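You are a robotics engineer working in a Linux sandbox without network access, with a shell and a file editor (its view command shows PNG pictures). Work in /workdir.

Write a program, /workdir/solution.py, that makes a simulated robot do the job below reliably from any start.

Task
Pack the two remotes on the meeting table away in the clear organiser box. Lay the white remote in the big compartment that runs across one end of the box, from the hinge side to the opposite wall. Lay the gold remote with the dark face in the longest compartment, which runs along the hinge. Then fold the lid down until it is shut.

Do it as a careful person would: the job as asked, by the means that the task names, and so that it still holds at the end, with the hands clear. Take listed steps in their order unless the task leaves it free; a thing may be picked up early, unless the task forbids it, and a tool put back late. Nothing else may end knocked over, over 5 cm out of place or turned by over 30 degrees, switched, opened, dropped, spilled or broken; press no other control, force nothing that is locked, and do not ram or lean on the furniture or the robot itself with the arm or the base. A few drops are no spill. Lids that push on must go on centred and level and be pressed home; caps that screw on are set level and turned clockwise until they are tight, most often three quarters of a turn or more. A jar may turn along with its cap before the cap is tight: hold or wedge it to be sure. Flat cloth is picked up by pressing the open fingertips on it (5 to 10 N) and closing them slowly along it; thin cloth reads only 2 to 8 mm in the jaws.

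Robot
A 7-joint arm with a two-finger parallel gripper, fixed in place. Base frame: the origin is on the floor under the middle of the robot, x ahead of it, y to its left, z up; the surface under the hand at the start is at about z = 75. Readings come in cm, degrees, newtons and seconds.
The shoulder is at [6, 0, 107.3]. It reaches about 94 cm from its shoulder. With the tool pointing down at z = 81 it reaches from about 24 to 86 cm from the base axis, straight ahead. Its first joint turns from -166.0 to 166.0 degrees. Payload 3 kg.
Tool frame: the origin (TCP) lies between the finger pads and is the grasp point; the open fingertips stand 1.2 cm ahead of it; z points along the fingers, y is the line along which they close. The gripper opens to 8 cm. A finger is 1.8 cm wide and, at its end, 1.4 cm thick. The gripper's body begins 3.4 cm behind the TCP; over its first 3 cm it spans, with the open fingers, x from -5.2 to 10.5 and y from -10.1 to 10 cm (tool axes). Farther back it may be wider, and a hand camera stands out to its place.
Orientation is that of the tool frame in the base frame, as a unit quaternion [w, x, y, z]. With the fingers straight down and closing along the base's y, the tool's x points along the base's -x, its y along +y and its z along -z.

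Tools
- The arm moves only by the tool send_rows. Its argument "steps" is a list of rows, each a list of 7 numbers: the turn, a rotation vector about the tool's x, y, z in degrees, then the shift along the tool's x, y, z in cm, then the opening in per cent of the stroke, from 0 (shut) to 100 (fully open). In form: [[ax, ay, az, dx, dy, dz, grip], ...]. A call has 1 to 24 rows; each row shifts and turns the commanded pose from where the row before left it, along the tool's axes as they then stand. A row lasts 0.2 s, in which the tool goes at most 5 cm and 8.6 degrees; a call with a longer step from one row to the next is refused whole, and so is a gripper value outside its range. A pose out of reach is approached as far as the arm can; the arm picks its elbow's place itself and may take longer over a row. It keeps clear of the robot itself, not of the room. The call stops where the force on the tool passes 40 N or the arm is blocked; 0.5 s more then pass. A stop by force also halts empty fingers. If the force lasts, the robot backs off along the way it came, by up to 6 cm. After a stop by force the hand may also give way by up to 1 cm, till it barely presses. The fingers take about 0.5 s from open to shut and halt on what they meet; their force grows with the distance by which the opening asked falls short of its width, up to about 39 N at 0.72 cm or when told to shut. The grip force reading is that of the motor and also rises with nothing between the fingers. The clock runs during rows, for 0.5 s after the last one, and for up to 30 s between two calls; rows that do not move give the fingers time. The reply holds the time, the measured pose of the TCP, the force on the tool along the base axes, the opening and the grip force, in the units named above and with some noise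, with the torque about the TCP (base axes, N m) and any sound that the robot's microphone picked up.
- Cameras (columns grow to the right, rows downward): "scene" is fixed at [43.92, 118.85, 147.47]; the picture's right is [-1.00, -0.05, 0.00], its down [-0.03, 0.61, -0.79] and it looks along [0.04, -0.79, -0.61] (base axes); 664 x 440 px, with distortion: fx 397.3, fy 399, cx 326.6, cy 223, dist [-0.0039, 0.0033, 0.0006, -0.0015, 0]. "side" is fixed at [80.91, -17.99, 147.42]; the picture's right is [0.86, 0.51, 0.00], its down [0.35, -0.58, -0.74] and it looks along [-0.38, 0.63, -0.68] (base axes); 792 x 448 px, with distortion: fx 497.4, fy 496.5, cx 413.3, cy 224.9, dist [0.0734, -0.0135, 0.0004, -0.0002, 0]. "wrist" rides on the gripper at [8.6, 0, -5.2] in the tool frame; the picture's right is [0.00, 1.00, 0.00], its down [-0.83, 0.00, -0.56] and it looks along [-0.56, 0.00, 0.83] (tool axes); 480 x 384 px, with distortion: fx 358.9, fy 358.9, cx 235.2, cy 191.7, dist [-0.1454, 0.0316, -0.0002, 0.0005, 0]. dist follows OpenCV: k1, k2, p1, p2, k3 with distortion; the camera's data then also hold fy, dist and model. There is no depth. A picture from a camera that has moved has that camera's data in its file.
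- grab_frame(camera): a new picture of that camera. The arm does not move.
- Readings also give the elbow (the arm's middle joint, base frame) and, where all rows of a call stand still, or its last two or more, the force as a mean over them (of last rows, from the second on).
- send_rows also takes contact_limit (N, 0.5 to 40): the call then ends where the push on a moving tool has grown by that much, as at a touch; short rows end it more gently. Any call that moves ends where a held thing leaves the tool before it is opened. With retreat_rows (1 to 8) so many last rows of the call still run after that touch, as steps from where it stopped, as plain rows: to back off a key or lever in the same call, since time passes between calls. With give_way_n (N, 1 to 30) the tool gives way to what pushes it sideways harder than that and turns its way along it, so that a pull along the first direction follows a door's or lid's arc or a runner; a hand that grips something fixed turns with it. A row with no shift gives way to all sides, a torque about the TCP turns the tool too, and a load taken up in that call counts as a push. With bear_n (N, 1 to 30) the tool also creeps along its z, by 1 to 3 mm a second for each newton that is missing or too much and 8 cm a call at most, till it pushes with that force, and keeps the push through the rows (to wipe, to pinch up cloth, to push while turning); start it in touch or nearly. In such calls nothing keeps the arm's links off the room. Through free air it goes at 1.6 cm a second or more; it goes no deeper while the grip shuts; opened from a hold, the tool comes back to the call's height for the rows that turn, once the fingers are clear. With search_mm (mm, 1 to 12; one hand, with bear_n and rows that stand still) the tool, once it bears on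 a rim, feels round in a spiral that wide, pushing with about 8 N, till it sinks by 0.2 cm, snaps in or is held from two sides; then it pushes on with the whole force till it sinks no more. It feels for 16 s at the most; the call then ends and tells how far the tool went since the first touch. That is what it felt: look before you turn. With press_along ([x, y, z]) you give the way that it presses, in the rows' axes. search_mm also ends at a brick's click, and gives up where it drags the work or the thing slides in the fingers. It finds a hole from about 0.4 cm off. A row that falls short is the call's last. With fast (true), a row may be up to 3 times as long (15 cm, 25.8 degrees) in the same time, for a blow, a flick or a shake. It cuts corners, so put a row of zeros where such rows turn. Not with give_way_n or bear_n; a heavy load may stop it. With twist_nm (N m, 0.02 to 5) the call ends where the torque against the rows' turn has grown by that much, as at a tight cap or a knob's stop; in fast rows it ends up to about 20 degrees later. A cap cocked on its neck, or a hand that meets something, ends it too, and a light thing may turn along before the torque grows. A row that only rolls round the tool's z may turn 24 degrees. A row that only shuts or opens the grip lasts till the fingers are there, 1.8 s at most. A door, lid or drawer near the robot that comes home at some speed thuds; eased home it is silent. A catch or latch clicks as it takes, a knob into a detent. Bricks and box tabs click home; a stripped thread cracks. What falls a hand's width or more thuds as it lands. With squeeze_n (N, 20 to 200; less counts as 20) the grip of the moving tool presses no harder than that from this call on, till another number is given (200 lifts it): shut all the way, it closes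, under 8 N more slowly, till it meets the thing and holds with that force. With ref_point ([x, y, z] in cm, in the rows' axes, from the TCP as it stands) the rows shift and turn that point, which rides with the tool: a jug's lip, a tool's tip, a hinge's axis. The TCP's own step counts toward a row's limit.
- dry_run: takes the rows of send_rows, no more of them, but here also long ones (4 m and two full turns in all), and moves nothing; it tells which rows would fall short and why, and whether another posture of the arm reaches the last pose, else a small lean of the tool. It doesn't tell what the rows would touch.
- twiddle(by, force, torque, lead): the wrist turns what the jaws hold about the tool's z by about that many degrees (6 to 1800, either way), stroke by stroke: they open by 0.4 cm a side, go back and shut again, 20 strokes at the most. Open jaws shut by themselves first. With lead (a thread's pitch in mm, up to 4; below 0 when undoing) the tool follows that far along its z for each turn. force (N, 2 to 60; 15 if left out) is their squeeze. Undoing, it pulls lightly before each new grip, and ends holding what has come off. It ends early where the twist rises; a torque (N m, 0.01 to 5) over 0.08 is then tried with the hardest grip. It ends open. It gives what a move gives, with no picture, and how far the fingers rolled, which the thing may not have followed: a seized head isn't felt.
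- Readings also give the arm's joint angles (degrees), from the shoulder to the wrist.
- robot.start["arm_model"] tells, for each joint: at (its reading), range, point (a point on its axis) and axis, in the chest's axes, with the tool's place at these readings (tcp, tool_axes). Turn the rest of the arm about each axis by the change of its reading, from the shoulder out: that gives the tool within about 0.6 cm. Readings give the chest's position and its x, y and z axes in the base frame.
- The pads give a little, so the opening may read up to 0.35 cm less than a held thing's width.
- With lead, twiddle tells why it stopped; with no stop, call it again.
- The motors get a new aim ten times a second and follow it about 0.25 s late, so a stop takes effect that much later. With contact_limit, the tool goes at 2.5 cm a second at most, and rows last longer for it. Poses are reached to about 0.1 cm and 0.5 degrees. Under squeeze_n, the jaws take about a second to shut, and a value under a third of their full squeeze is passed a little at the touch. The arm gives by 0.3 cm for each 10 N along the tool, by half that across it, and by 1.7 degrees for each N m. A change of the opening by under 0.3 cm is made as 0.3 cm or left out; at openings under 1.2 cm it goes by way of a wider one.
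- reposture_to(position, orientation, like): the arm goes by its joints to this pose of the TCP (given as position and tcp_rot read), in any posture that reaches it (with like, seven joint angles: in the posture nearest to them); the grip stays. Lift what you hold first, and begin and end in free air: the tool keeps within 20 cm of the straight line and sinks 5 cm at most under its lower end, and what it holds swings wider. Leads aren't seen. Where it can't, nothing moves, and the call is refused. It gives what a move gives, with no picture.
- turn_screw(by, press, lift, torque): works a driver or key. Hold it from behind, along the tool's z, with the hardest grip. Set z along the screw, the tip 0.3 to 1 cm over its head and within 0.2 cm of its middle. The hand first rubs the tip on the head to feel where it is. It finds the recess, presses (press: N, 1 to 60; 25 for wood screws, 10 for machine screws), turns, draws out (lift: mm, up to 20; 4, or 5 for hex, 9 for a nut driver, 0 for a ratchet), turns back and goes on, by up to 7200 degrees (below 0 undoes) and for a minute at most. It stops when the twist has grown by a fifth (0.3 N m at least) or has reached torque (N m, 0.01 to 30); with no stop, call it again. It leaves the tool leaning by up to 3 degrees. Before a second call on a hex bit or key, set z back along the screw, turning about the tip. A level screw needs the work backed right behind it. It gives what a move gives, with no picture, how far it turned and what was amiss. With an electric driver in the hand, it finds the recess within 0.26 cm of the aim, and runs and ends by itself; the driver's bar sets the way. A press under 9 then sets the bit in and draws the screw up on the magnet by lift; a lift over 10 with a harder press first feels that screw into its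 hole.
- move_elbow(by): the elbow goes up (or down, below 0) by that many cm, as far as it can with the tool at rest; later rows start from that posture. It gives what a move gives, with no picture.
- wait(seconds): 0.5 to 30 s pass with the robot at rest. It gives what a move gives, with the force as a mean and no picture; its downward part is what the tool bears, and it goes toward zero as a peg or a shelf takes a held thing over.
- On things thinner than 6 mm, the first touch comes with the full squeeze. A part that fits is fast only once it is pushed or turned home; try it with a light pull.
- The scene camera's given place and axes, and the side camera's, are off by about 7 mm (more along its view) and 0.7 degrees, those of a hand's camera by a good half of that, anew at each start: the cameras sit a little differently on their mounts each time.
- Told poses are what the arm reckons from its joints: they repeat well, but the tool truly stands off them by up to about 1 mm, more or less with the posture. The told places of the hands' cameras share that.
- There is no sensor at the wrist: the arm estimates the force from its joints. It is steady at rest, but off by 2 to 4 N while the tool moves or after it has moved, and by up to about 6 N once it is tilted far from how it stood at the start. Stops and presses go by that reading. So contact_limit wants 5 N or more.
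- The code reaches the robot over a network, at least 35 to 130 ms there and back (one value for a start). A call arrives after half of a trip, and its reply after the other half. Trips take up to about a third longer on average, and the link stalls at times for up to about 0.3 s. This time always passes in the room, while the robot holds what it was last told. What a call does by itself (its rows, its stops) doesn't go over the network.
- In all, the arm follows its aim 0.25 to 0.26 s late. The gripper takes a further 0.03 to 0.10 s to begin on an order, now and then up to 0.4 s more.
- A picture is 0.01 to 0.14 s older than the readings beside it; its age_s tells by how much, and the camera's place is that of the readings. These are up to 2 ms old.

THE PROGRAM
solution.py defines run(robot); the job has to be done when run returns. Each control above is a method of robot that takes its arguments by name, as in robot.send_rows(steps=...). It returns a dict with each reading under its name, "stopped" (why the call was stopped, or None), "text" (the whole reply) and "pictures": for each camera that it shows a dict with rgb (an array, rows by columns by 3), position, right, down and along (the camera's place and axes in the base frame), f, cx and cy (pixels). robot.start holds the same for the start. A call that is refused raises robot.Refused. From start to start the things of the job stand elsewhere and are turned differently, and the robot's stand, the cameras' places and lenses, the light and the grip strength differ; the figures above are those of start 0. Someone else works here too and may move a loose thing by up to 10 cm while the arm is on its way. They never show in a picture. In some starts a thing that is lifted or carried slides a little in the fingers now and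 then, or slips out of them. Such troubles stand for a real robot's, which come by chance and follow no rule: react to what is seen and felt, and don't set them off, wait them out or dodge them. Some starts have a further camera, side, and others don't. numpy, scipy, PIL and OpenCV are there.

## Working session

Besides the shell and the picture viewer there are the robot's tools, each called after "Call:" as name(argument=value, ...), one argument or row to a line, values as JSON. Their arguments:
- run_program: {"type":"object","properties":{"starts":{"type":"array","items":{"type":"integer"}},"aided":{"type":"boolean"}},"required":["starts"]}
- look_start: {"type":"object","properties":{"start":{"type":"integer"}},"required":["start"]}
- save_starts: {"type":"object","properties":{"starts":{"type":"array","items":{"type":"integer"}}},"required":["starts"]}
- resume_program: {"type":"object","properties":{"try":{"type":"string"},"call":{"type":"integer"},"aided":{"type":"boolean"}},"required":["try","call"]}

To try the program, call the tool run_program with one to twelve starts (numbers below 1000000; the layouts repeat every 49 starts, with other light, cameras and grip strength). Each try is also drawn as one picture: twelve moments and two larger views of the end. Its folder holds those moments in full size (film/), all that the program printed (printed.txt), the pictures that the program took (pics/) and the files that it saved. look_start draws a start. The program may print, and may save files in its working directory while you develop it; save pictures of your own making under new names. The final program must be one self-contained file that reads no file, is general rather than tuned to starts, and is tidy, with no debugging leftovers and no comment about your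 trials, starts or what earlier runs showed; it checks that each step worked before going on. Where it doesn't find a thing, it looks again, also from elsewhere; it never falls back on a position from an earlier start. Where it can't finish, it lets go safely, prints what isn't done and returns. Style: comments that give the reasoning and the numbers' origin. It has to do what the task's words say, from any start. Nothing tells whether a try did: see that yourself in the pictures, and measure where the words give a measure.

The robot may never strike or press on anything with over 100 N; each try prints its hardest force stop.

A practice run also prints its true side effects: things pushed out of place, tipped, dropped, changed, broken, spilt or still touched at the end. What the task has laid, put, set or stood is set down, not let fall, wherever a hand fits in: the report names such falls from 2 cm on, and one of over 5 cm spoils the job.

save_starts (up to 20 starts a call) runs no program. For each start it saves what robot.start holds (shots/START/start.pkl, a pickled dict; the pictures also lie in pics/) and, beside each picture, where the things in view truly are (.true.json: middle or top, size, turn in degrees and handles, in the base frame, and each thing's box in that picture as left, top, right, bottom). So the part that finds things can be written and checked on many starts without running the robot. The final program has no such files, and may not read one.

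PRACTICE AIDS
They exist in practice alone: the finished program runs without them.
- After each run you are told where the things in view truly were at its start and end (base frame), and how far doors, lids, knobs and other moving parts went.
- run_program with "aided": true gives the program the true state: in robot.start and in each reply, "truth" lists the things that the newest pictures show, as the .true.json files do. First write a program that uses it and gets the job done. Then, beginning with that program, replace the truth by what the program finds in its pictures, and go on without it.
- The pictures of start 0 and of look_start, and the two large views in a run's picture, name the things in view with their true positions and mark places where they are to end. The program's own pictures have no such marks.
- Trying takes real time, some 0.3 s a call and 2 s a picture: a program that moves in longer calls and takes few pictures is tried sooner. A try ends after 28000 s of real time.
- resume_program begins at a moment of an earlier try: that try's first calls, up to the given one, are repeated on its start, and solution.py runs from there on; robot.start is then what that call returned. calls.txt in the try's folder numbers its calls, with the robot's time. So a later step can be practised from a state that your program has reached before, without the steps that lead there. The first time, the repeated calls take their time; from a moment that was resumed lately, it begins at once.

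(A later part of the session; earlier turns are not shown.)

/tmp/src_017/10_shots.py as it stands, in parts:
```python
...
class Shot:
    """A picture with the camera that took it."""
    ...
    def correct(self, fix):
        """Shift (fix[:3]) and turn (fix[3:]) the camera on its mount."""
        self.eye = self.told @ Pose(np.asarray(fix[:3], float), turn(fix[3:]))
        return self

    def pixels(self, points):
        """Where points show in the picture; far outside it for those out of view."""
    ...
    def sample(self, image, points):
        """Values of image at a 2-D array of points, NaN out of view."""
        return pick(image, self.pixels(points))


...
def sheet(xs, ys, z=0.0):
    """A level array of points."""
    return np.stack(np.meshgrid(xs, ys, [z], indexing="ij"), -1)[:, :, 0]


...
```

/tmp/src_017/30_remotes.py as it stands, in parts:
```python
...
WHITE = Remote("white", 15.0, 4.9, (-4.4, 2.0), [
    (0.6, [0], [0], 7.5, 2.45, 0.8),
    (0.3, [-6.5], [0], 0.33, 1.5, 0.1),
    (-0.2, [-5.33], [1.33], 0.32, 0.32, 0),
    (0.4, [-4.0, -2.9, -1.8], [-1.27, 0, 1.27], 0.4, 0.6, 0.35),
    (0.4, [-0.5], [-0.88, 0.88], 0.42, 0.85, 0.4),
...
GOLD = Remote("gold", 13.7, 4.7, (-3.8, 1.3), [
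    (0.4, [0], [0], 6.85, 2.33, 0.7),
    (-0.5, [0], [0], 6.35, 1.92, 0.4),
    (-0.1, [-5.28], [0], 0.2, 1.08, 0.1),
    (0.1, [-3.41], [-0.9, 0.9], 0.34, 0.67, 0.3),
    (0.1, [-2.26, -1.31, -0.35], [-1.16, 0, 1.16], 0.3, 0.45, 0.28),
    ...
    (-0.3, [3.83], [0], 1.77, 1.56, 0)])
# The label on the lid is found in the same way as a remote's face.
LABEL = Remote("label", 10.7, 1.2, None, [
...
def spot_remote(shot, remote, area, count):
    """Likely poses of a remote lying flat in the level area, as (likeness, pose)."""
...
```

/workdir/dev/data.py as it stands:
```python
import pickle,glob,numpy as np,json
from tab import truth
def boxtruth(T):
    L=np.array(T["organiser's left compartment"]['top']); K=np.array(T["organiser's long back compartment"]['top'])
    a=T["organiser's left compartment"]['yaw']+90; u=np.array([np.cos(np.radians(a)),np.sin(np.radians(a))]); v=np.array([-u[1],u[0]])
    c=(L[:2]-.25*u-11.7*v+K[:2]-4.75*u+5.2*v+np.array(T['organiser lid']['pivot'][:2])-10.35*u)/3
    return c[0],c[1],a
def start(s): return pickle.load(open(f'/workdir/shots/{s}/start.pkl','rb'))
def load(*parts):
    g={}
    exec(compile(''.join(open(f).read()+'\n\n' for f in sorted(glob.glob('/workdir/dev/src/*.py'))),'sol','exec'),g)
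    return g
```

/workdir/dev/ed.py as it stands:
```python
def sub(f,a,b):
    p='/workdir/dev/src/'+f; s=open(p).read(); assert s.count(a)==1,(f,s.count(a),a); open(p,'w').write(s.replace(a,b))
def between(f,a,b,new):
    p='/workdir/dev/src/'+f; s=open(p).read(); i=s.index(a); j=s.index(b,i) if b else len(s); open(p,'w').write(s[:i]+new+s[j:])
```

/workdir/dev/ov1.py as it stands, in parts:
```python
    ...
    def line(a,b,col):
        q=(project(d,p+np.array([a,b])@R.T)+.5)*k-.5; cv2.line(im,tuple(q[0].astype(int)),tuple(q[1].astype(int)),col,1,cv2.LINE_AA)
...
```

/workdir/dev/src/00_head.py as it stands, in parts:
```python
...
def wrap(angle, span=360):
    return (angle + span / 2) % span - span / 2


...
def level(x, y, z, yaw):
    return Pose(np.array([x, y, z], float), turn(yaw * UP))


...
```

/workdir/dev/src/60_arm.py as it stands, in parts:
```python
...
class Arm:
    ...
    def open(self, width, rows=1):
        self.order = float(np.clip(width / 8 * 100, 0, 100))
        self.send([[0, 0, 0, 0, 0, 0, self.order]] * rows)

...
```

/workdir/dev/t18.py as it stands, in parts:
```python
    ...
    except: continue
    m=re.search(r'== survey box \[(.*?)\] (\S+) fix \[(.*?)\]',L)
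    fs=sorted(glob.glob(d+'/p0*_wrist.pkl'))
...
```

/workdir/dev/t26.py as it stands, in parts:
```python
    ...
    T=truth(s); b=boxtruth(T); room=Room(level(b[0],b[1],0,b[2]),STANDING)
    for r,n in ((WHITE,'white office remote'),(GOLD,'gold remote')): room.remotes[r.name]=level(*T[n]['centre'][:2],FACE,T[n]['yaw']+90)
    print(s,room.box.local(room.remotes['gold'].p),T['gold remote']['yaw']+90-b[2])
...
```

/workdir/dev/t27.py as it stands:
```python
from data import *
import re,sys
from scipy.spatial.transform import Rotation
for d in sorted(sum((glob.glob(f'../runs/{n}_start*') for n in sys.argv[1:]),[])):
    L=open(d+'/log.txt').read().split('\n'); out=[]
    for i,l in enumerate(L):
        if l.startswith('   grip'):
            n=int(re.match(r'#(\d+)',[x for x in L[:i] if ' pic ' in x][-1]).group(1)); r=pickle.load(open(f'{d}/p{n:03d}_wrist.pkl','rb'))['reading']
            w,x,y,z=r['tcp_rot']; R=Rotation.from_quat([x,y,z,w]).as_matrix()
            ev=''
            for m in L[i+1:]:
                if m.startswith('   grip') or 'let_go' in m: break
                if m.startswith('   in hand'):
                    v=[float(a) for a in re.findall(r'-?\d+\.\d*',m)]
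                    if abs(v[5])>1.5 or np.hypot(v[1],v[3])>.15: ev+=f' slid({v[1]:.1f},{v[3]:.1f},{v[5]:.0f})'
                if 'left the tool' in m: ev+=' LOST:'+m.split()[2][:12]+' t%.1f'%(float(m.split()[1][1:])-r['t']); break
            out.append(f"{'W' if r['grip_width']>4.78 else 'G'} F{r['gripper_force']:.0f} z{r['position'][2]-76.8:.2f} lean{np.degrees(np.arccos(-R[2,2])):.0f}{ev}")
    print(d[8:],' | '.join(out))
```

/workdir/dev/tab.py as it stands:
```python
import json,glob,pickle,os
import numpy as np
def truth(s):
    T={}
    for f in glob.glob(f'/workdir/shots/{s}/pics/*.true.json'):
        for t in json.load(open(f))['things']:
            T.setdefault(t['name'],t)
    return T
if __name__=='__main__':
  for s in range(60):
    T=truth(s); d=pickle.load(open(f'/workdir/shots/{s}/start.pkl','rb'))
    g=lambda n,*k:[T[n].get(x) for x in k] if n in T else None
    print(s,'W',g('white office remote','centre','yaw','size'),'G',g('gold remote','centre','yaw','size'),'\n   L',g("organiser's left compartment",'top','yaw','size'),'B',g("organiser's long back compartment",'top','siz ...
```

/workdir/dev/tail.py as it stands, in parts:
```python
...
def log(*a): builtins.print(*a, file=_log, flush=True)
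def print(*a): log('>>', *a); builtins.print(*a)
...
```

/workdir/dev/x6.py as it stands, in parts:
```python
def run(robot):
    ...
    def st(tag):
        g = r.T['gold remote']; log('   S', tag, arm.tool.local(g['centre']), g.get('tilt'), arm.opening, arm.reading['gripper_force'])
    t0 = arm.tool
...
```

View /workdir/dev/m1.png

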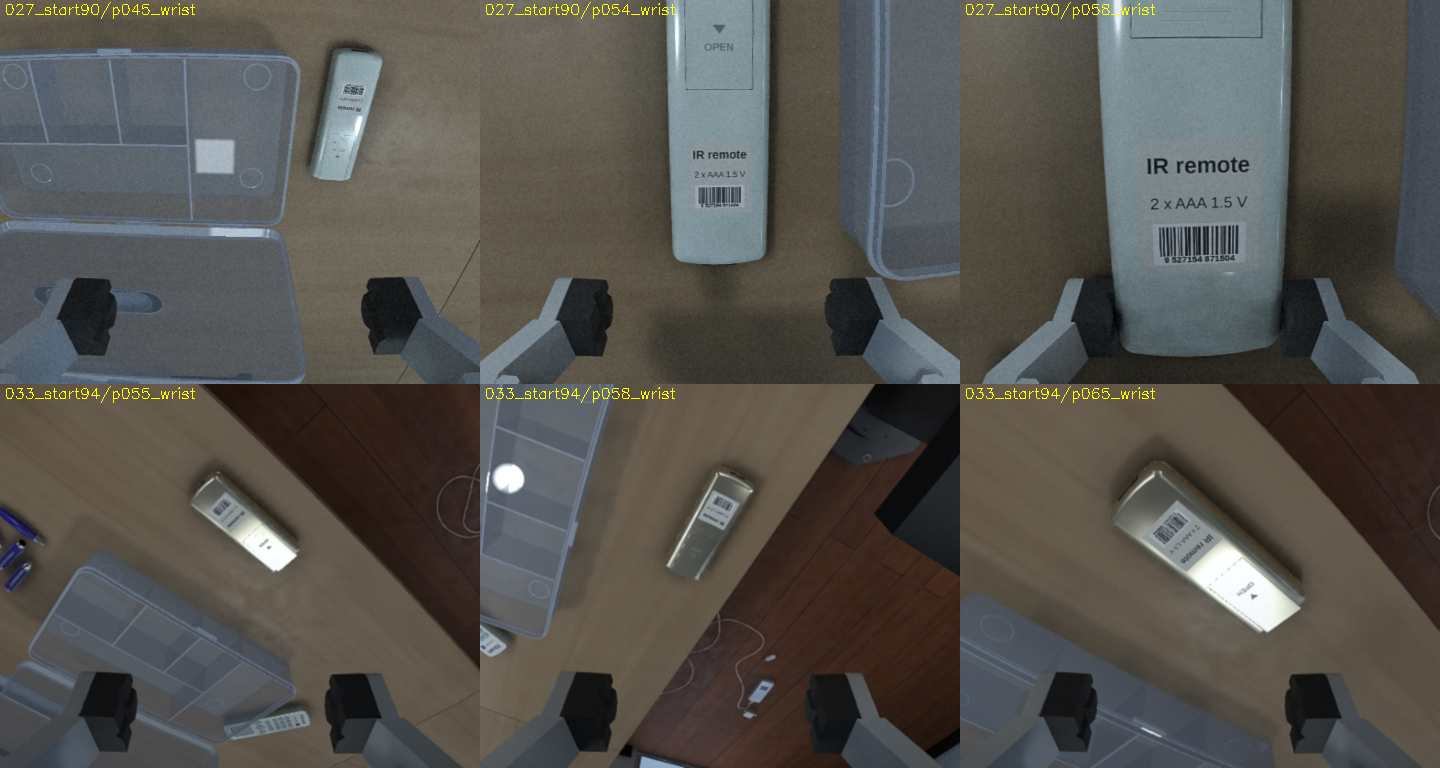

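```bash
cd /workdir/dev; export OMP_NUM_THREADS=1 OPENBLAS_NUM_THREADS=1; python3 - <<'E'
import pickle,cv2,numpy as np
from data import *
g=load(); globals().update(g)
d=pickle.load(open('../runs/033_start94/p065_wrist.pkl','rb'))
for k,v in d['truth'].items(): print(k,{a:b for a,b in v.items() if a!='name'})
ims=[]
for f,name,fix in [('027_start90/p045_wrist','white office remote',None),('027_start90/p048_wrist','white office remote',None),('027_start90/p054_wrist','white office remote',None),('027_start90/p058_wrist','white office remote',None)]+[(f'033_start94/p0{n}_wrist','gold remote',[ 0.17,0.24,-0.39,-0.13,0.01,-0.17]) for n in (55,58,62,65)]:
    d=pickle.load(open('../runs/'+f+'.pkl','rb')); t=d['truth'][name]
    if fix is None:
        import re
        l=[l for l in open('../runs/027_start90/log.txt') if l.startswith('== survey')][0]; fix=[float(x) for x in re.search(r'fix \[(.*)\]',l).group(1).split()]
    s=Shot(d).correct(fix); pose=level(*t['centre'][:2],77.0,t['yaw']+90)
    pts=pose(sheet(np.arange(-9,9,0.025),np.arange(-3.5,3.5,0.025)))
    im=np.nan_to_num(s.sample(np.asarray(d['rgb'],np.float32),pts)).astype(np.uint8)[:,:,::-1].copy()
    for x in range(-8,9):
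        cv2.putText(im,str(x),(0,int((x+9)/.025)+4),0,.4,(0,255,255)); cv2.line(im,(20,int((x+9)/.025)),(30,int((x+9)/.025)),(0,255,255))
    for y in range(-3,4): cv2.line(im,(int((y+3.5)/.025),0),(int((y+3.5)/.025),12),(0,255,255))
    ims.append(im[:, 10*0:])
cv2.imwrite('m1.png',cv2.resize(np.hstack(ims),None,fx=.85,fy=.85,interpolation=cv2.INTER_AREA))
E
```

```text
white office remote {'centre': [63.0, 60.3, 75.9], 'size': [4.9, 15.0, 1.8], 'yaw': -118.0, 'tilt': 0, 'foot_top_z': [75.0, 76.8]}
organiser's left compartment {'top': [59.7, 48.5, 75.2], 'size': [10.0, 18.5], 'yaw': -87.0}
gold remote {'centre': [37.5, 30.9, 76.1], 'size': [4.7, 13.7, 1.8], 'yaw': 0.0, 'tilt': 180, 'foot_top_z': [75.1, 77.0]}
organiser's long back compartment {'top': [65.1, 31.9, 75.2], 'size': [23.1, 9.6], 'yaw': -87.0}
organiser lid {'centre': [70.8, 37.4, 90.4], 'handles': [[69.4, 33.9, 100.4]], 'moves': 'turns', 'axis': [-0.05, 1.0, 0.0], 'pivot': [70.4, 37.4, 80.3], 'now': 86.1, 'shut_open': [0.0, 191.0]}
organiser latch {'centre': [68.7, 37.3, 101.0], 'handles': [[68.1, 37.3, 101.3]], 'moves': 'turns', 'axis': [-0.05, 1.0, 0.0], 'pivot': [69.6, 37.3, 100.6], 'now': 26.0, 'shut_open': [0.0, 80.0]}
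organiser box {'centre': [60.1, 36.8, 77.7], 'size': [34.1, 19.6, 5.5], 'yaw': -87.0, 'tilt': 0, 'foot_top_z': [75.0, 80.5]}
minus key {'centre': [43.5, 14.9, 76.9], 'handles': [[43.5, 14.9, 77.0]], 'moves': 'slides', 'axis': [0.0, 0.0, -1.0], 'now': -0.0, 'shut_open': [0.0, 0.1]}
pen barrel {'centre': [58.8, 7.1, 75.6], 'size': [1.2, 1.2, 7.6], 'yaw': 146.0, 'tilt': 90, 'foot_top_z': [75.0, 76.2]}
pen cap {'centre': [61.1, 11.5, 75.8], 'size': [1.4, 1.6, 6.2], 'yaw': 81.0, 'tilt': 90, 'foot_top_z': [75.0, 76.6]}
plus key {'centre': [63.3, 58.4, 76.9], 'handles': [[63.3, 58.4, 77.0]], 'moves': 'slides', 'axis': [0.0, 0.0, -1.0], 'now': -0.0, 'shut_open': [0.0, 0.1]}
fan key {'centre': [62.1, 59.7, 76.9], 'handles': [[62.1, 59.7, 77.0]], 'moves': 'slides', 'axis': [0.0, 0.0, -1.0], 'now': -0.0, 'shut_open': [0.0, 0.1]}
power key {'centre': [64.0, 59.7, 76.9], 'handles': [[64.0, 59.7, 77.0]], 'moves': 'slides', 'axis': [0.0, 0.0, -1.0], 'now': -0.0, 'shut_open': [0.0, 0.1]}
mode key {'centre': [63.0, 61.3, 76.9], 'handles': [[63.0, 61.3, 77.0]], 'moves': 'slides', 'axis': [0.0, 0.0, -1.0], 'now': -0.0, 'shut_open': [0.0, 0.1]}
lock key {'centre': [38.6, 33.1, 75.1], 'handles': [[38.6, 33.1, 75.0]], 'moves': 'slides', 'axis': [0.0, 0.0, 1.0], 'now': -0.0, 'shut_open': [0.0, 0.1]}
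light key {'centre': [38.6, 32.1, 75.1], 'handles': [[38.6, 32.1, 75.0]], 'moves': 'slides', 'axis': [0.0, 0.0, 1.0], 'now': -0.0, 'shut_open': [0.0, 0.1]}
turbo key {'centre': [38.6, 31.2, 75.1], 'handles': [[38.6, 31.2, 75.0]], 'moves': 'slides', 'axis': [0.0, 0.0, 1.0], 'now': -0.0, 'shut_open': [0.0, 0.1]}
clean key {'centre': [37.5, 33.1, 75.1], 'handles': [[37.5, 33.1, 75.0]], 'moves': 'slides', 'axis': [0.0, 0.0, 1.0], 'now': -0.0, 'shut_open': [0.0, 0.1]}
quiet key {'centre': [37.5, 32.1, 75.1], 'handles': [[37.5, 32.1, 75.0]], 'moves': 'slides', 'axis': [0.0, 0.0, 1.0], 'now': -0.0, 'shut_open': [0.0, 0.1]}
sleep key {'centre': [37.5, 31.2, 75.1], 'handles': [[37.5, 31.2, 75.0]], 'moves': 'slides', 'axis': [0.0, 0.0, 1.0], 'now': -0.0, 'shut_open': [0.0, 0.1]}
timer key {'centre': [36.3, 33.1, 75.1], 'handles': [[36.3, 33.1, 75.0]], 'moves': 'slides', 'axis': [0.0, 0.0, 1.0], 'now': -0.0, 'shut_open': [0.0, 0.1]}
swing key {'centre': [36.3, 31.2, 75.1], 'handles': [[36.3, 31.2, 75.0]], 'moves': 'slides', 'axis': [0.0, 0.0, 1.0], 'now': -0.0, 'shut_open': [0.0, 0.1]}
eco key {'centre': [36.3, 32.1, 75.1], 'handles': [[36.3, 32.1, 75.0]], 'moves': 'slides', 'axis': [0.0, 0.0, 1.0], 'now': -0.0, 'shut_open': [0.0, 0.1]}
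battery cover {'centre': [37.5, 34.6, 76.9], 'handles': [[37.5, 32.4, 77.0]], 'moves': 'slides', 'axis': [0.0, 1.0, 0.0], 'now': 0.0, 'shut_open': [0.0, 5.4]}
```

View /workdir/dev/m1.png

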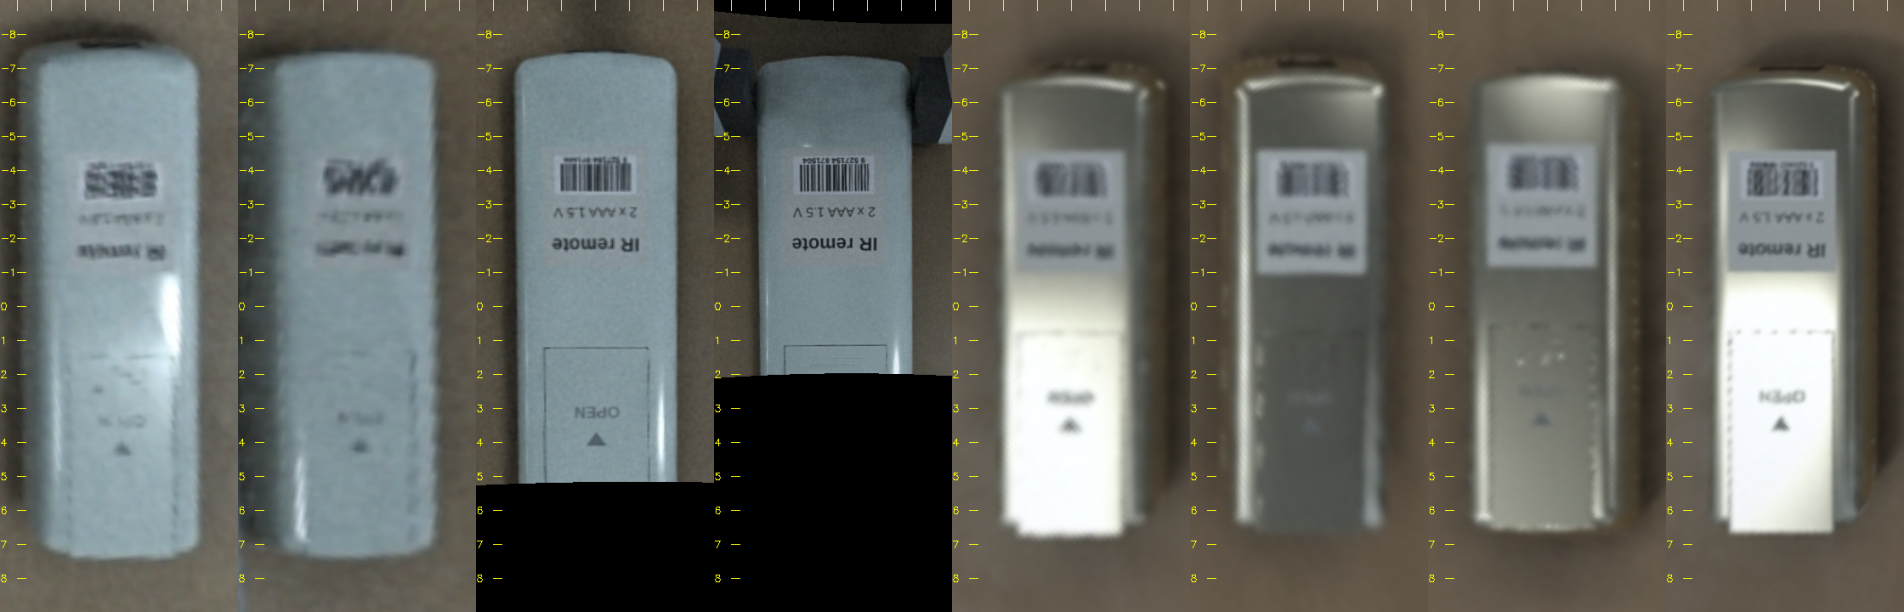

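```bash
cd /workdir/dev; export OMP_NUM_THREADS=1 OPENBLAS_NUM_THREADS=1; grep -n -E 'examine |in place|close look|in hand' ../runs/027_start90/log.txt | head -30 | cut -c1-150; python3 t27.py 027 | cut -c1-200 | head -50; cat t18.py | head -30
```

```text
19:   in place white 0.3933649 [-5.94 11.57 77.  ]
20:   in place gold 0.39784962 [ -0.2  -12.04  77.  ]
25:   examine white 0.92919356 [-9.08 48.57 76.8 ]
30:   close look 0.9202093 0.17463468531523718 0.09918355111278798
40:   in hand 0.9858005 [-0.03  0.   -0.41] [ 0.   -3.35 -0.  ]
53:   in place white 0.58012086 [-2.03 23.15 77.  ]
54:   in place gold 0.42488873 [ -0.18 -12.01  77.  ]
59:   examine white 0.64997315 [-1.86 23.33 76.8 ]
62:   examine free white 0.6854972 [-1.67 23.35 76.9 ] [-0.04 -0.08  1.  ]
67:   close look 0.6295186 0.07920729837599434 0.07508506096095538
76:   in hand 0.9902612 [ 0.   -0.    0.01] [ 0.   -0.04 -0.  ]
80:   in hand 0.9851971 [ 0.   -0.    0.02] [ 0.   -0.33  0.  ]
94:   in place white 0.5836308 [ 0.31 11.83 77.  ]
95:   in place gold 0.43185246 [ -0.2  -12.04  77.  ]
100:   examine white 0.42084646 [-1.13 15.7  76.8 ]
103:   examine free white 0.33006954 [-6.42  8.31 83.81] [-0.14  0.18  0.97]
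106:   examine white 0.31354773 [-23.7  -11.04  76.8 ]
109:   examine free white 0.45035595 [-24.93 -15.2   76.99] [-0.14 -0.23  0.96]
113:   examine white 0.27762944 [-87.14  -5.52  76.8 ]
123:   in place white 0.5797026 [ 0.29 11.82 77.  ]
124:   in place gold 0.4126823 [ -0.19 -12.01  77.  ]
129:   examine white 0.3092001 [-23.68 -11.01  76.8 ]
132:   examine free white 0.45741647 [-24.94 -15.22  77.09] [-0.15 -0.19  0.97]
136:   examine white 0.3189593 [-87.03  -7.88  76.8 ]
146:   in place white 0.5793329 [ 0.31 11.84 77.  ]
147:   in place gold 0.42733514 [ -0.18 -12.04  77.  ]
152:   examine white 0.30419928 [-23.65 -11.03  76.8 ]
155:   examine free white 0.44801092 [-25.04 -15.26  77.3 ] [-0.16 -0.2   0.97]
159:   examine white 0.2737109 [-86.83  -7.36  76.8 ]
169:   in place white 0.58404624 [ 0.3  11.82 77.  ]
027_start36 W F36 z0.05 lean20 | W F36 z-0.01 lean20 | G F36 z0.08 lean20
027_start53 W F24 z-0.25 lean0 | G F24 z-0.30 lean0
027_start56 W F40 z-0.05 lean20 | G F39 z-0.10 lean0
027_start59 W F38 z-0.12 lean0 | G F36 z-0.20 lean0
027_start66 W F25 z-0.06 lean10 | G F25 z-0.17 lean0
027_start68 W F32 z0.02 lean28 slid(0.0,0.0,3) | G F31 z-0.15 lean0
027_start70 W F24 z0.04 lean10 LOST:go<pack<adva t4.1 | W F24 z-0.23 lean0 LOST:back_off<tak t2.0 | W F24 z-0.23 lean0 | G F24 z-0.20 lean0
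027_start83 W F41 z-0.31 lean0 | G F41 z-0.16 lean0
027_start9 W F32 z-0.19 lean0 | G F32 z-0.28 lean0 LOST:go<pack<adva t4.5 | G F32 z-0.14 lean0 LOST:back_off<tak t1.6 | G F32 z-0.24 lean0 slid(0.1,-0.5,4)
027_start90 W F25 z-0.23 lean0 slid(-0.0,-0.4,-3) LOST:go<pack<adva t6.4 | W F25 z0.17 lean20
027_start94 W F40 z-0.26 lean0 | G F40 z-0.22 lean0
027_start96 W F20 z-0.32 lean0 LOST:back_off<tak t1.5 | W F20 z-0.21 leannan | G F20 z-0.14 lean0 LOST:back_off<tak t1.3 | G F20 z-0.23 lean0
from data import *
import re,sys
for d in sorted(glob.glob('../runs/0[12]*_start*')):
    try: L=open(d+'/log.txt').read()
    except: continue
    m=re.search(r'== survey box \[(.*?)\] (\S+) fix \[(.*?)\]',L)
    fs=sorted(glob.glob(d+'/p0*_wrist.pkl'))
    if not m or not fs: continue
    T=pickle.load(open(fs[0],'rb')).get('truth')
    if not T: continue
    try: b=boxtruth(T)
    except: continue
    p=np.array(m.group(1).split(),float)
    print(d[8:].ljust(12),(p-b[:2]).round(2),round((float(m.group(2))-b[2]+180)%360-180,2),m.group(3))/workdir/dev/t27.py:17: RuntimeWarning: invalid value encountered in arccos
  out.append(f"{'W' if r['grip_width']>4.78 else 'G'} F{r['gripper_force']:.0f} z{r['position'][2]-76.8:.2f} lean{np.degrees(np.arccos(-R[2,2])):.0f}{ev}")
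```

```bash
cd /workdir/dev; export OMP_NUM_THREADS=1 OPENBLAS_NUM_THREADS=1; python3 - <<'E'
from ed import *
sub('30_remotes.py','''# The label on the lid is found''','''# Either remote as it shows when it lies face down: the sticker with its bar code and two lines
# of print, and the arrow on the battery cover.  The sticker then stands in for the keys.
STICKER = [(0.0, [3.75], [0], 0.45, 1.05, 0), (0.3, [2.7], [0], 0.15, 1.2, 0), (0.1, [1.8], [0], 0.2, 1.25, 0)]
BACKS = {
    "white": WHITE._replace(keys=(1.0, 4.6), face=[
        (0.55, [0], [0], 7.45, 2.4, 0.7), *STICKER, (0.35, [-4.0], [0], 0.18, 0.2, 0.1)]),
    "gold": GOLD._replace(keys=(1.0, 4.6), face=[
        (0.15, [0], [0], 6.75, 2.2, 0.5), (0.45, [2.8], [0], 1.8, 1.55, 0), *STICKER])}
# The label on the lid is found''')
E
cat > t28.py <<'E'
import pickle,cv2,numpy as np,re,sys,glob
from data import *
g=load(); globals().update(g)
np.set_printoptions(precision=2,suppress=True,linewidth=200)
def fixof(run):
    l=[l for l in open(f'../runs/{run}/log.txt') if l.startswith('== survey')][0]; return [float(x) for x in re.search(r'fix \[(.*)\]',l).group(1).split()]
for f in sys.argv[1:]:
    d=pickle.load(open('../runs/'+f+'.pkl','rb')); s=Shot(d)
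    if 'wrist' in f: s.correct(fixof(f.split('/')[0]))
    for name,rem in (('white office remote',WHITE),('gold remote',GOLD)):
        t=d['truth'][name]; c=np.array(t['centre'])
        px=s.pixels(c[None])[0]
        if not (0<px[0]<d['rgb'].shape[1] and 0<px[1]<d['rgb'].shape[0]): continue
        xs,ys=c[:2,None]+np.arange(-14,14,0.2)
        out=[]
        for m,lab in ((WHITE,'W'),(BACKS['white'],'Wb'),(GOLD,'G'),(BACKS['gold'],'Gb')):
            l,p=spot_remote(s,m,sheet(xs,ys,c[2]+0.9),3)[0]
            out.append(f"{lab} {l:.2f} d{np.linalg.norm(p.p[:2]-c[:2]):.1f} a{wrap(p.yaw-t['yaw']-90):.0f}")
        print(f,rem.name,t['tilt'],' | '.join(out))
E
python3 t28.py 027_start90/p0{19,45,48,54,72,77,80}_wrist 033_start94/p0{19,55,58,62,65}_wrist 027_start90/p04{1_scene,2_side} 033_start94/p06{6_scene,7_side} 027_start{53,56,59,66}/p019_wrist
```

```text
027_start90/p019_wrist white 0 W 0.93 d0.1 a0 | Wb 0.71 d0.1 a-180 | G 0.34 d0.3 a-180 | Gb 0.33 d2.4 a4
027_start90/p045_wrist white 180 W 0.64 d0.1 a-179 | Wb 0.89 d0.1 a-180 | G 0.42 d7.9 a4 | Gb 0.49 d0.2 a-180
027_start90/p048_wrist white 180 W 0.65 d0.1 a1 | Wb 0.90 d0.0 a-180 | G 0.35 d2.7 a3 | Gb 0.50 d0.1 a-180
027_start90/p054_wrist white 180 W 0.63 d0.2 a1 | Wb 0.91 d0.1 a-180 | G 0.32 d10.4 a5 | Gb 0.60 d3.3 a1
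027_start90/p072_wrist white 180 W 0.57 d0.2 a1 | Wb 0.85 d0.1 a-180 | G 0.50 d4.4 a-0 | Gb 0.54 d0.1 a-180
027_start90/p077_wrist white 180 W 0.41 d4.0 a-0 | Wb 0.71 d0.2 a-178 | G 0.29 d6.3 a-91 | Gb 0.50 d0.3 a-178
027_start90/p080_wrist white 180 W 0.49 d2.6 a-180 | Wb 0.81 d0.1 a-180 | G 0.43 d6.9 a180 | Gb 0.55 d0.1 a-180
033_start94/p019_wrist white 0 W 0.38 d10.3 a83 | Wb 0.40 d10.2 a83 | G 0.38 d7.2 a-97 | Gb 0.33 d6.6 a81
033_start94/p019_wrist gold 0 W 0.45 d0.4 a-180 | Wb 0.38 d0.2 a-180 | G 0.81 d0.1 a0 | Gb 0.36 d8.7 a76
033_start94/p055_wrist white 0 W 0.87 d0.1 a-0 | Wb 0.63 d0.2 a180 | G 0.35 d0.4 a179 | Gb 0.33 d14.9 a88
033_start94/p055_wrist gold 180 W 0.40 d8.4 a-1 | Wb 0.53 d5.6 a179 | G 0.19 d3.1 a-2 | Gb 0.56 d0.1 a180
033_start94/p058_wrist gold 180 W 0.35 d0.6 a-179 | Wb 0.45 d0.2 a-179 | G 0.35 d13.7 a-177 | Gb 0.71 d0.1 a-180
033_start94/p062_wrist gold 180 W 0.32 d0.7 a-180 | Wb 0.58 d5.6 a0 | G 0.22 d5.4 a3 | Gb 0.76 d0.1 a-179
033_start94/p065_wrist gold 180 W 0.29 d0.9 a1 | Wb 0.37 d5.3 a1 | G 0.20 d3.1 a-2 | Gb 0.47 d0.0 a-179
027_start90/p041_scene white 180 W 0.71 d1.3 a0 | Wb 0.89 d1.3 a-180 | G 0.34 d8.9 a3 | Gb 0.44 d9.4 a-177
027_start90/p041_scene gold 0 W 0.66 d2.8 a0 | Wb 0.60 d2.7 a180 | G 0.47 d2.7 a0 | Gb 0.19 d2.1 a-5
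027_start90/p042_side white 180 W 0.59 d1.8 a1 | Wb 0.85 d1.8 a-179 | G 0.39 d10.2 a92 | Gb 0.49 d1.8 a-180
027_start90/p042_side gold 0 W 0.34 d1.4 a179 | Wb 0.31 d4.1 a16 | G 0.91 d1.2 a-0 | Gb 0.29 d1.8 a179
033_start94/p066_scene white 0 W 0.89 d0.1 a-1 | Wb 0.60 d0.1 a179 | G 0.32 d0.5 a180 | Gb 0.27 d3.3 a172
033_start94/p066_scene gold 180 W 0.41 d11.6 a179 | Wb 0.47 d6.8 a-1 | G 0.39 d13.9 a1 | Gb 0.47 d0.8 a-1
033_start94/p067_side white 0 W 0.85 d0.8 a-0 | Wb 0.60 d0.8 a-180 | G 0.31 d0.9 a180 | Gb 0.27 d1.4 a7
033_start94/p067_side gold 180 W 0.37 d0.6 a0 | Wb 0.60 d0.6 a-180 | G 0.25 d10.9 a-38 | Gb 0.62 d0.5 a180
027_start53/p019_wrist white 0 W 0.92 d0.1 a-0 | Wb 0.72 d0.1 a180 | G 0.32 d4.8 a-179 | Gb 0.31 d0.9 a-5
027_start56/p019_wrist white 0 W 0.93 d0.0 a-0 | Wb 0.72 d0.1 a180 | G 0.30 d0.3 a180 | Gb 0.32 d2.4 a1
027_start59/p019_wrist white 0 W 0.95 d0.1 a0 | Wb 0.76 d0.2 a-180 | G 0.31 d0.3 a-179 | Gb 0.29 d0.8 a-3
027_start66/p019_wrist white 0 W 0.86 d0.1 a0 | Wb 0.69 d0.1 a-180 | G 0.34 d0.2 a180 | Gb 0.34 d2.3 a5
```

```bash
cd /workdir/runs; grep -h 'examine free' 0[12]*/log.txt | awk '{printf "%s %.2f\n",$3,$4}' | sort | uniq -c | tr '\n' ';'; echo; grep -h 'examine [wg]' 02[67]*/log.txt | awk '{printf "%s %.2f\n",$2,$3}' | sort | uniq -c | tr '\n' ';'; echo;  grep -h 'close look' 02[67]*/log.txt | awk '{printf "%.2f\n",$3}' | sort | uniq -c | tr '\n' ';'; echo; grep -E 'in place|examine' 027_start36/log.txt | head -24 | cut -c1-140; cat ../dev/kin.py | head -60
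```

```text
      1 gold 0.71;      1 gold 0.73;      3 gold 0.78;      1 gold 0.79;      4 gold 0.80;     10 gold 0.81;      3 gold 0.82;      1 gold 0.83;      1 gold 0.86;      1 gold 0.87;      1 white 0.33;      4 white 0.44;      4 white 0.45;      1 white 0.46;      1 white 0.57;      1 white 0.69;      1 white 0.75;      1 white 0.77;      1 white 0.81;
      1 gold 0.51;      1 gold 0.60;      2 gold 0.69;      1 gold 0.71;      9 gold 0.72;      8 gold 0.73;      1 gold 0.74;      2 gold 0.75;      1 gold 0.77;      1 gold 0.79;      2 gold 0.81;      1 gold 0.83;      1 gold 0.84;      2 gold 0.85;      2 gold 0.86;      2 gold 0.87;      2 gold 0.92;      1 gold 0.93;      2 white 0.27;      3 white 0.28;      1 white 0.29;      4 white 0.30;      2 white 0.31;      2 white 0.32;      2 white 0.33;      1 white 0.39;      1 white 0.42;      1 white 0.50;      1 white 0.59;      1 white 0.61;      2 white 0.65;      5 white 0.86;      3 white 0.87;      4 white 0.88;      1 white 0.89;      1 white 0.90;      2 white 0.91;     13 white 0.92;     17 white 0.93;     10 white 0.94;      4 white 0.95;      1 white 0.96;
      2 0.12;      1 0.14;      1 0.15;      1 0.16;      3 0.17;      1 0.21;      2 0.22;      3 0.23;      2 0.24;      1 0.25;      1 0.45;      1 0.55;      2 0.62;      1 0.63;      1 0.66;      1 0.67;      1 0.69;      1 0.71;      1 0.72;      2 0.74;      1 0.77;      1 0.79;      2 0.81;      1 0.82;      1 0.83;      1 0.84;      2 0.85;      1 0.86;      6 0.87;      2 0.88;      6 0.89;      6 0.90;      9 0.91;      7 0.92;      2 0.93;      1 0.94;
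   in place white 0.8446077 [18.16 10.63 77.  ]
   in place gold 0.40545404 [ -1.48 -15.41  77.  ]
#18 t41.6  go<examine<find<advance n7 p[74.54, 33.08, 107.0] F[-3.0, -0.2, 1.9] w8.0 q[18, 46, 14, 51, -10, 84, 4]   
#19 pic wrist look<examine<find<advance
   examine white 0.5857676 [18.44 10.61 76.8 ]
#21 t46.6  go<examine<find<advance n14 p[78.02, 26.84, 107.05] F[-1.8, 0.7, 2.5] w8.0 q[10, 51, 22, 44, -17, 88, -76]   
#22 pic wrist look<examine<find<advance
   examine free white 0.7699663 [18.34 10.6  77.06] [-0.  0.  1.]
   in place white 0.84341925 [18.16 10.63 77.  ]
   in place gold 0.41151297 [ -1.46 -15.42  77.  ]
#44 t112.0  go<examine<find<advance n7 p[74.52, 33.12, 106.89] F[-2.8, 0.2, 0.0] w8.0 q[24, 45, 3, 51, -2, 84, 1]   
#45 pic wrist look<examine<find<advance
   examine white 0.9396587 [18.45 10.65 76.8 ]
#67 t158.6  go<examine<find<advance n6 p[74.07, 14.94, 107.01] F[-1.6, -1.7, 0.6] w7.95 q[5, 28, 9, 80, -5, 73, 2]   
#68 pic wrist look<examine<find<advance
   examine white 0.9282873 [18.55 -9.01 76.8 ]
#93 t202.1  go<examine<find<advance n7 p[54.93, 47.32, 107.16] F[-1.1, -2.2, 1.6] w7.98 q[23, 26, 26, 85, -12, 72, 7]   
#94 pic wrist look<examine<find<advance
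   examine white 0.8727462 [-3.15 26.93 76.8 ]
   in place white 0.9428761 [-3.77 26.54 77.  ]
   in place gold 0.41541773 [  2.74 -15.41  77.  ]
#115 t253.9  go<examine<find<advance n7 p[54.41, 47.01, 106.92] F[-2.1, 0.0, 0.1] w7.98 q[11, 29, 42, 86, -20, 73, 12]   
#116 pic wrist look<examine<find<advance
   examine white 0.87624574 [-3.63 26.87 76.8 ]
from data import *
G=load(); globals().update(G)
M=start(0)['arm_model']; AT=np.array(M['at']); PT=np.array(M['point'])+[0.02,0,107.29]; AX=unit(np.array(M['axis'])); RG=np.array(M['range'])
T0=Pose(np.array(M['tcp'])+[0.02,0,107.29],Rotation.from_matrix(np.array(M['tool_axes']).T).as_matrix())
def fk(q):
    F=Pose(np.zeros(3),np.eye(3)); P=[];A=[]
    for i in range(7):
        P.append(F(PT[i])); A.append(F.R@AX[i]); R=turn(AX[i]*(q[i]-AT[i])); F=F@Pose(PT[i]-R@PT[i],R)
    T=F@T0; P=np.array(P);A=np.array(A)
    return T,np.r_[np.cross(A,T.p-P).T/100,A.T],P
def ik(q,goal,w=np.ones(7),n=6,lam=1e-4):
    q=np.array(q,float)
    for _ in range(n):
        T,J,_=fk(q); e=np.r_[(goal.p-T.p)/100,Rotation.from_matrix(goal.R@T.R.T).as_rotvec()]
        free=np.ones(7)
        for k in range(3):
            Jw=J*w*free; dq=np.degrees(w*free*(Jw.T@np.linalg.solve(Jw@Jw.T+lam*np.eye(6),e)))
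            bad=((q+dq<RG[:,0])|(q+dq>RG[:,1]))&(free>0)
            if not bad.any(): break
            free[bad]=0
        q=np.clip(q+dq*min(1,15/(np.abs(dq).max()+1e-9)),RG[:,0],RG[:,1])
    return q,fk(q)[0].apart(goal)
def follow(q,poses):
    Q=[];worst=0
    for p in fill([fk(q)[0]]+poses,1,2):
        q,e=ik(q,p,n=3); Q.append(q); worst=max(worst,e[0])
    return np.array(Q),worst
if __name__=='__main__':
    np.set_printoptions(precision=0,suppress=True,linewidth=200)
    for box,q,real in [((58.4,31,0),[23,23,8,90,-10,58,-54],[55,22,-8,134,-114,38,65]),((58.4,31,0),[56,27,-32,90,10,59,-66],[118,65,-63,145,-1,-18,-6]),((54.8,27.9,45),[27,11,8,108,1,51,-101],[-76,82,63,150,-163,31,-23]),((61.8,27.9,45),[2,26,36,92,-15,58,-95],[-34,32,60,148,-1,-33,-124]),((47.7,42,45),[36,19,14,98,-7,54,-82],[-35,52,68,151,-162,48,28])]:
        sw=plan_swing(level(box[0],box[1],0,box[2]),HOLDS[0],True)
        Q,w=follow(q,sw); print(Q[len(Q)//2],Q[-1],'%.2f'%w,real)
```

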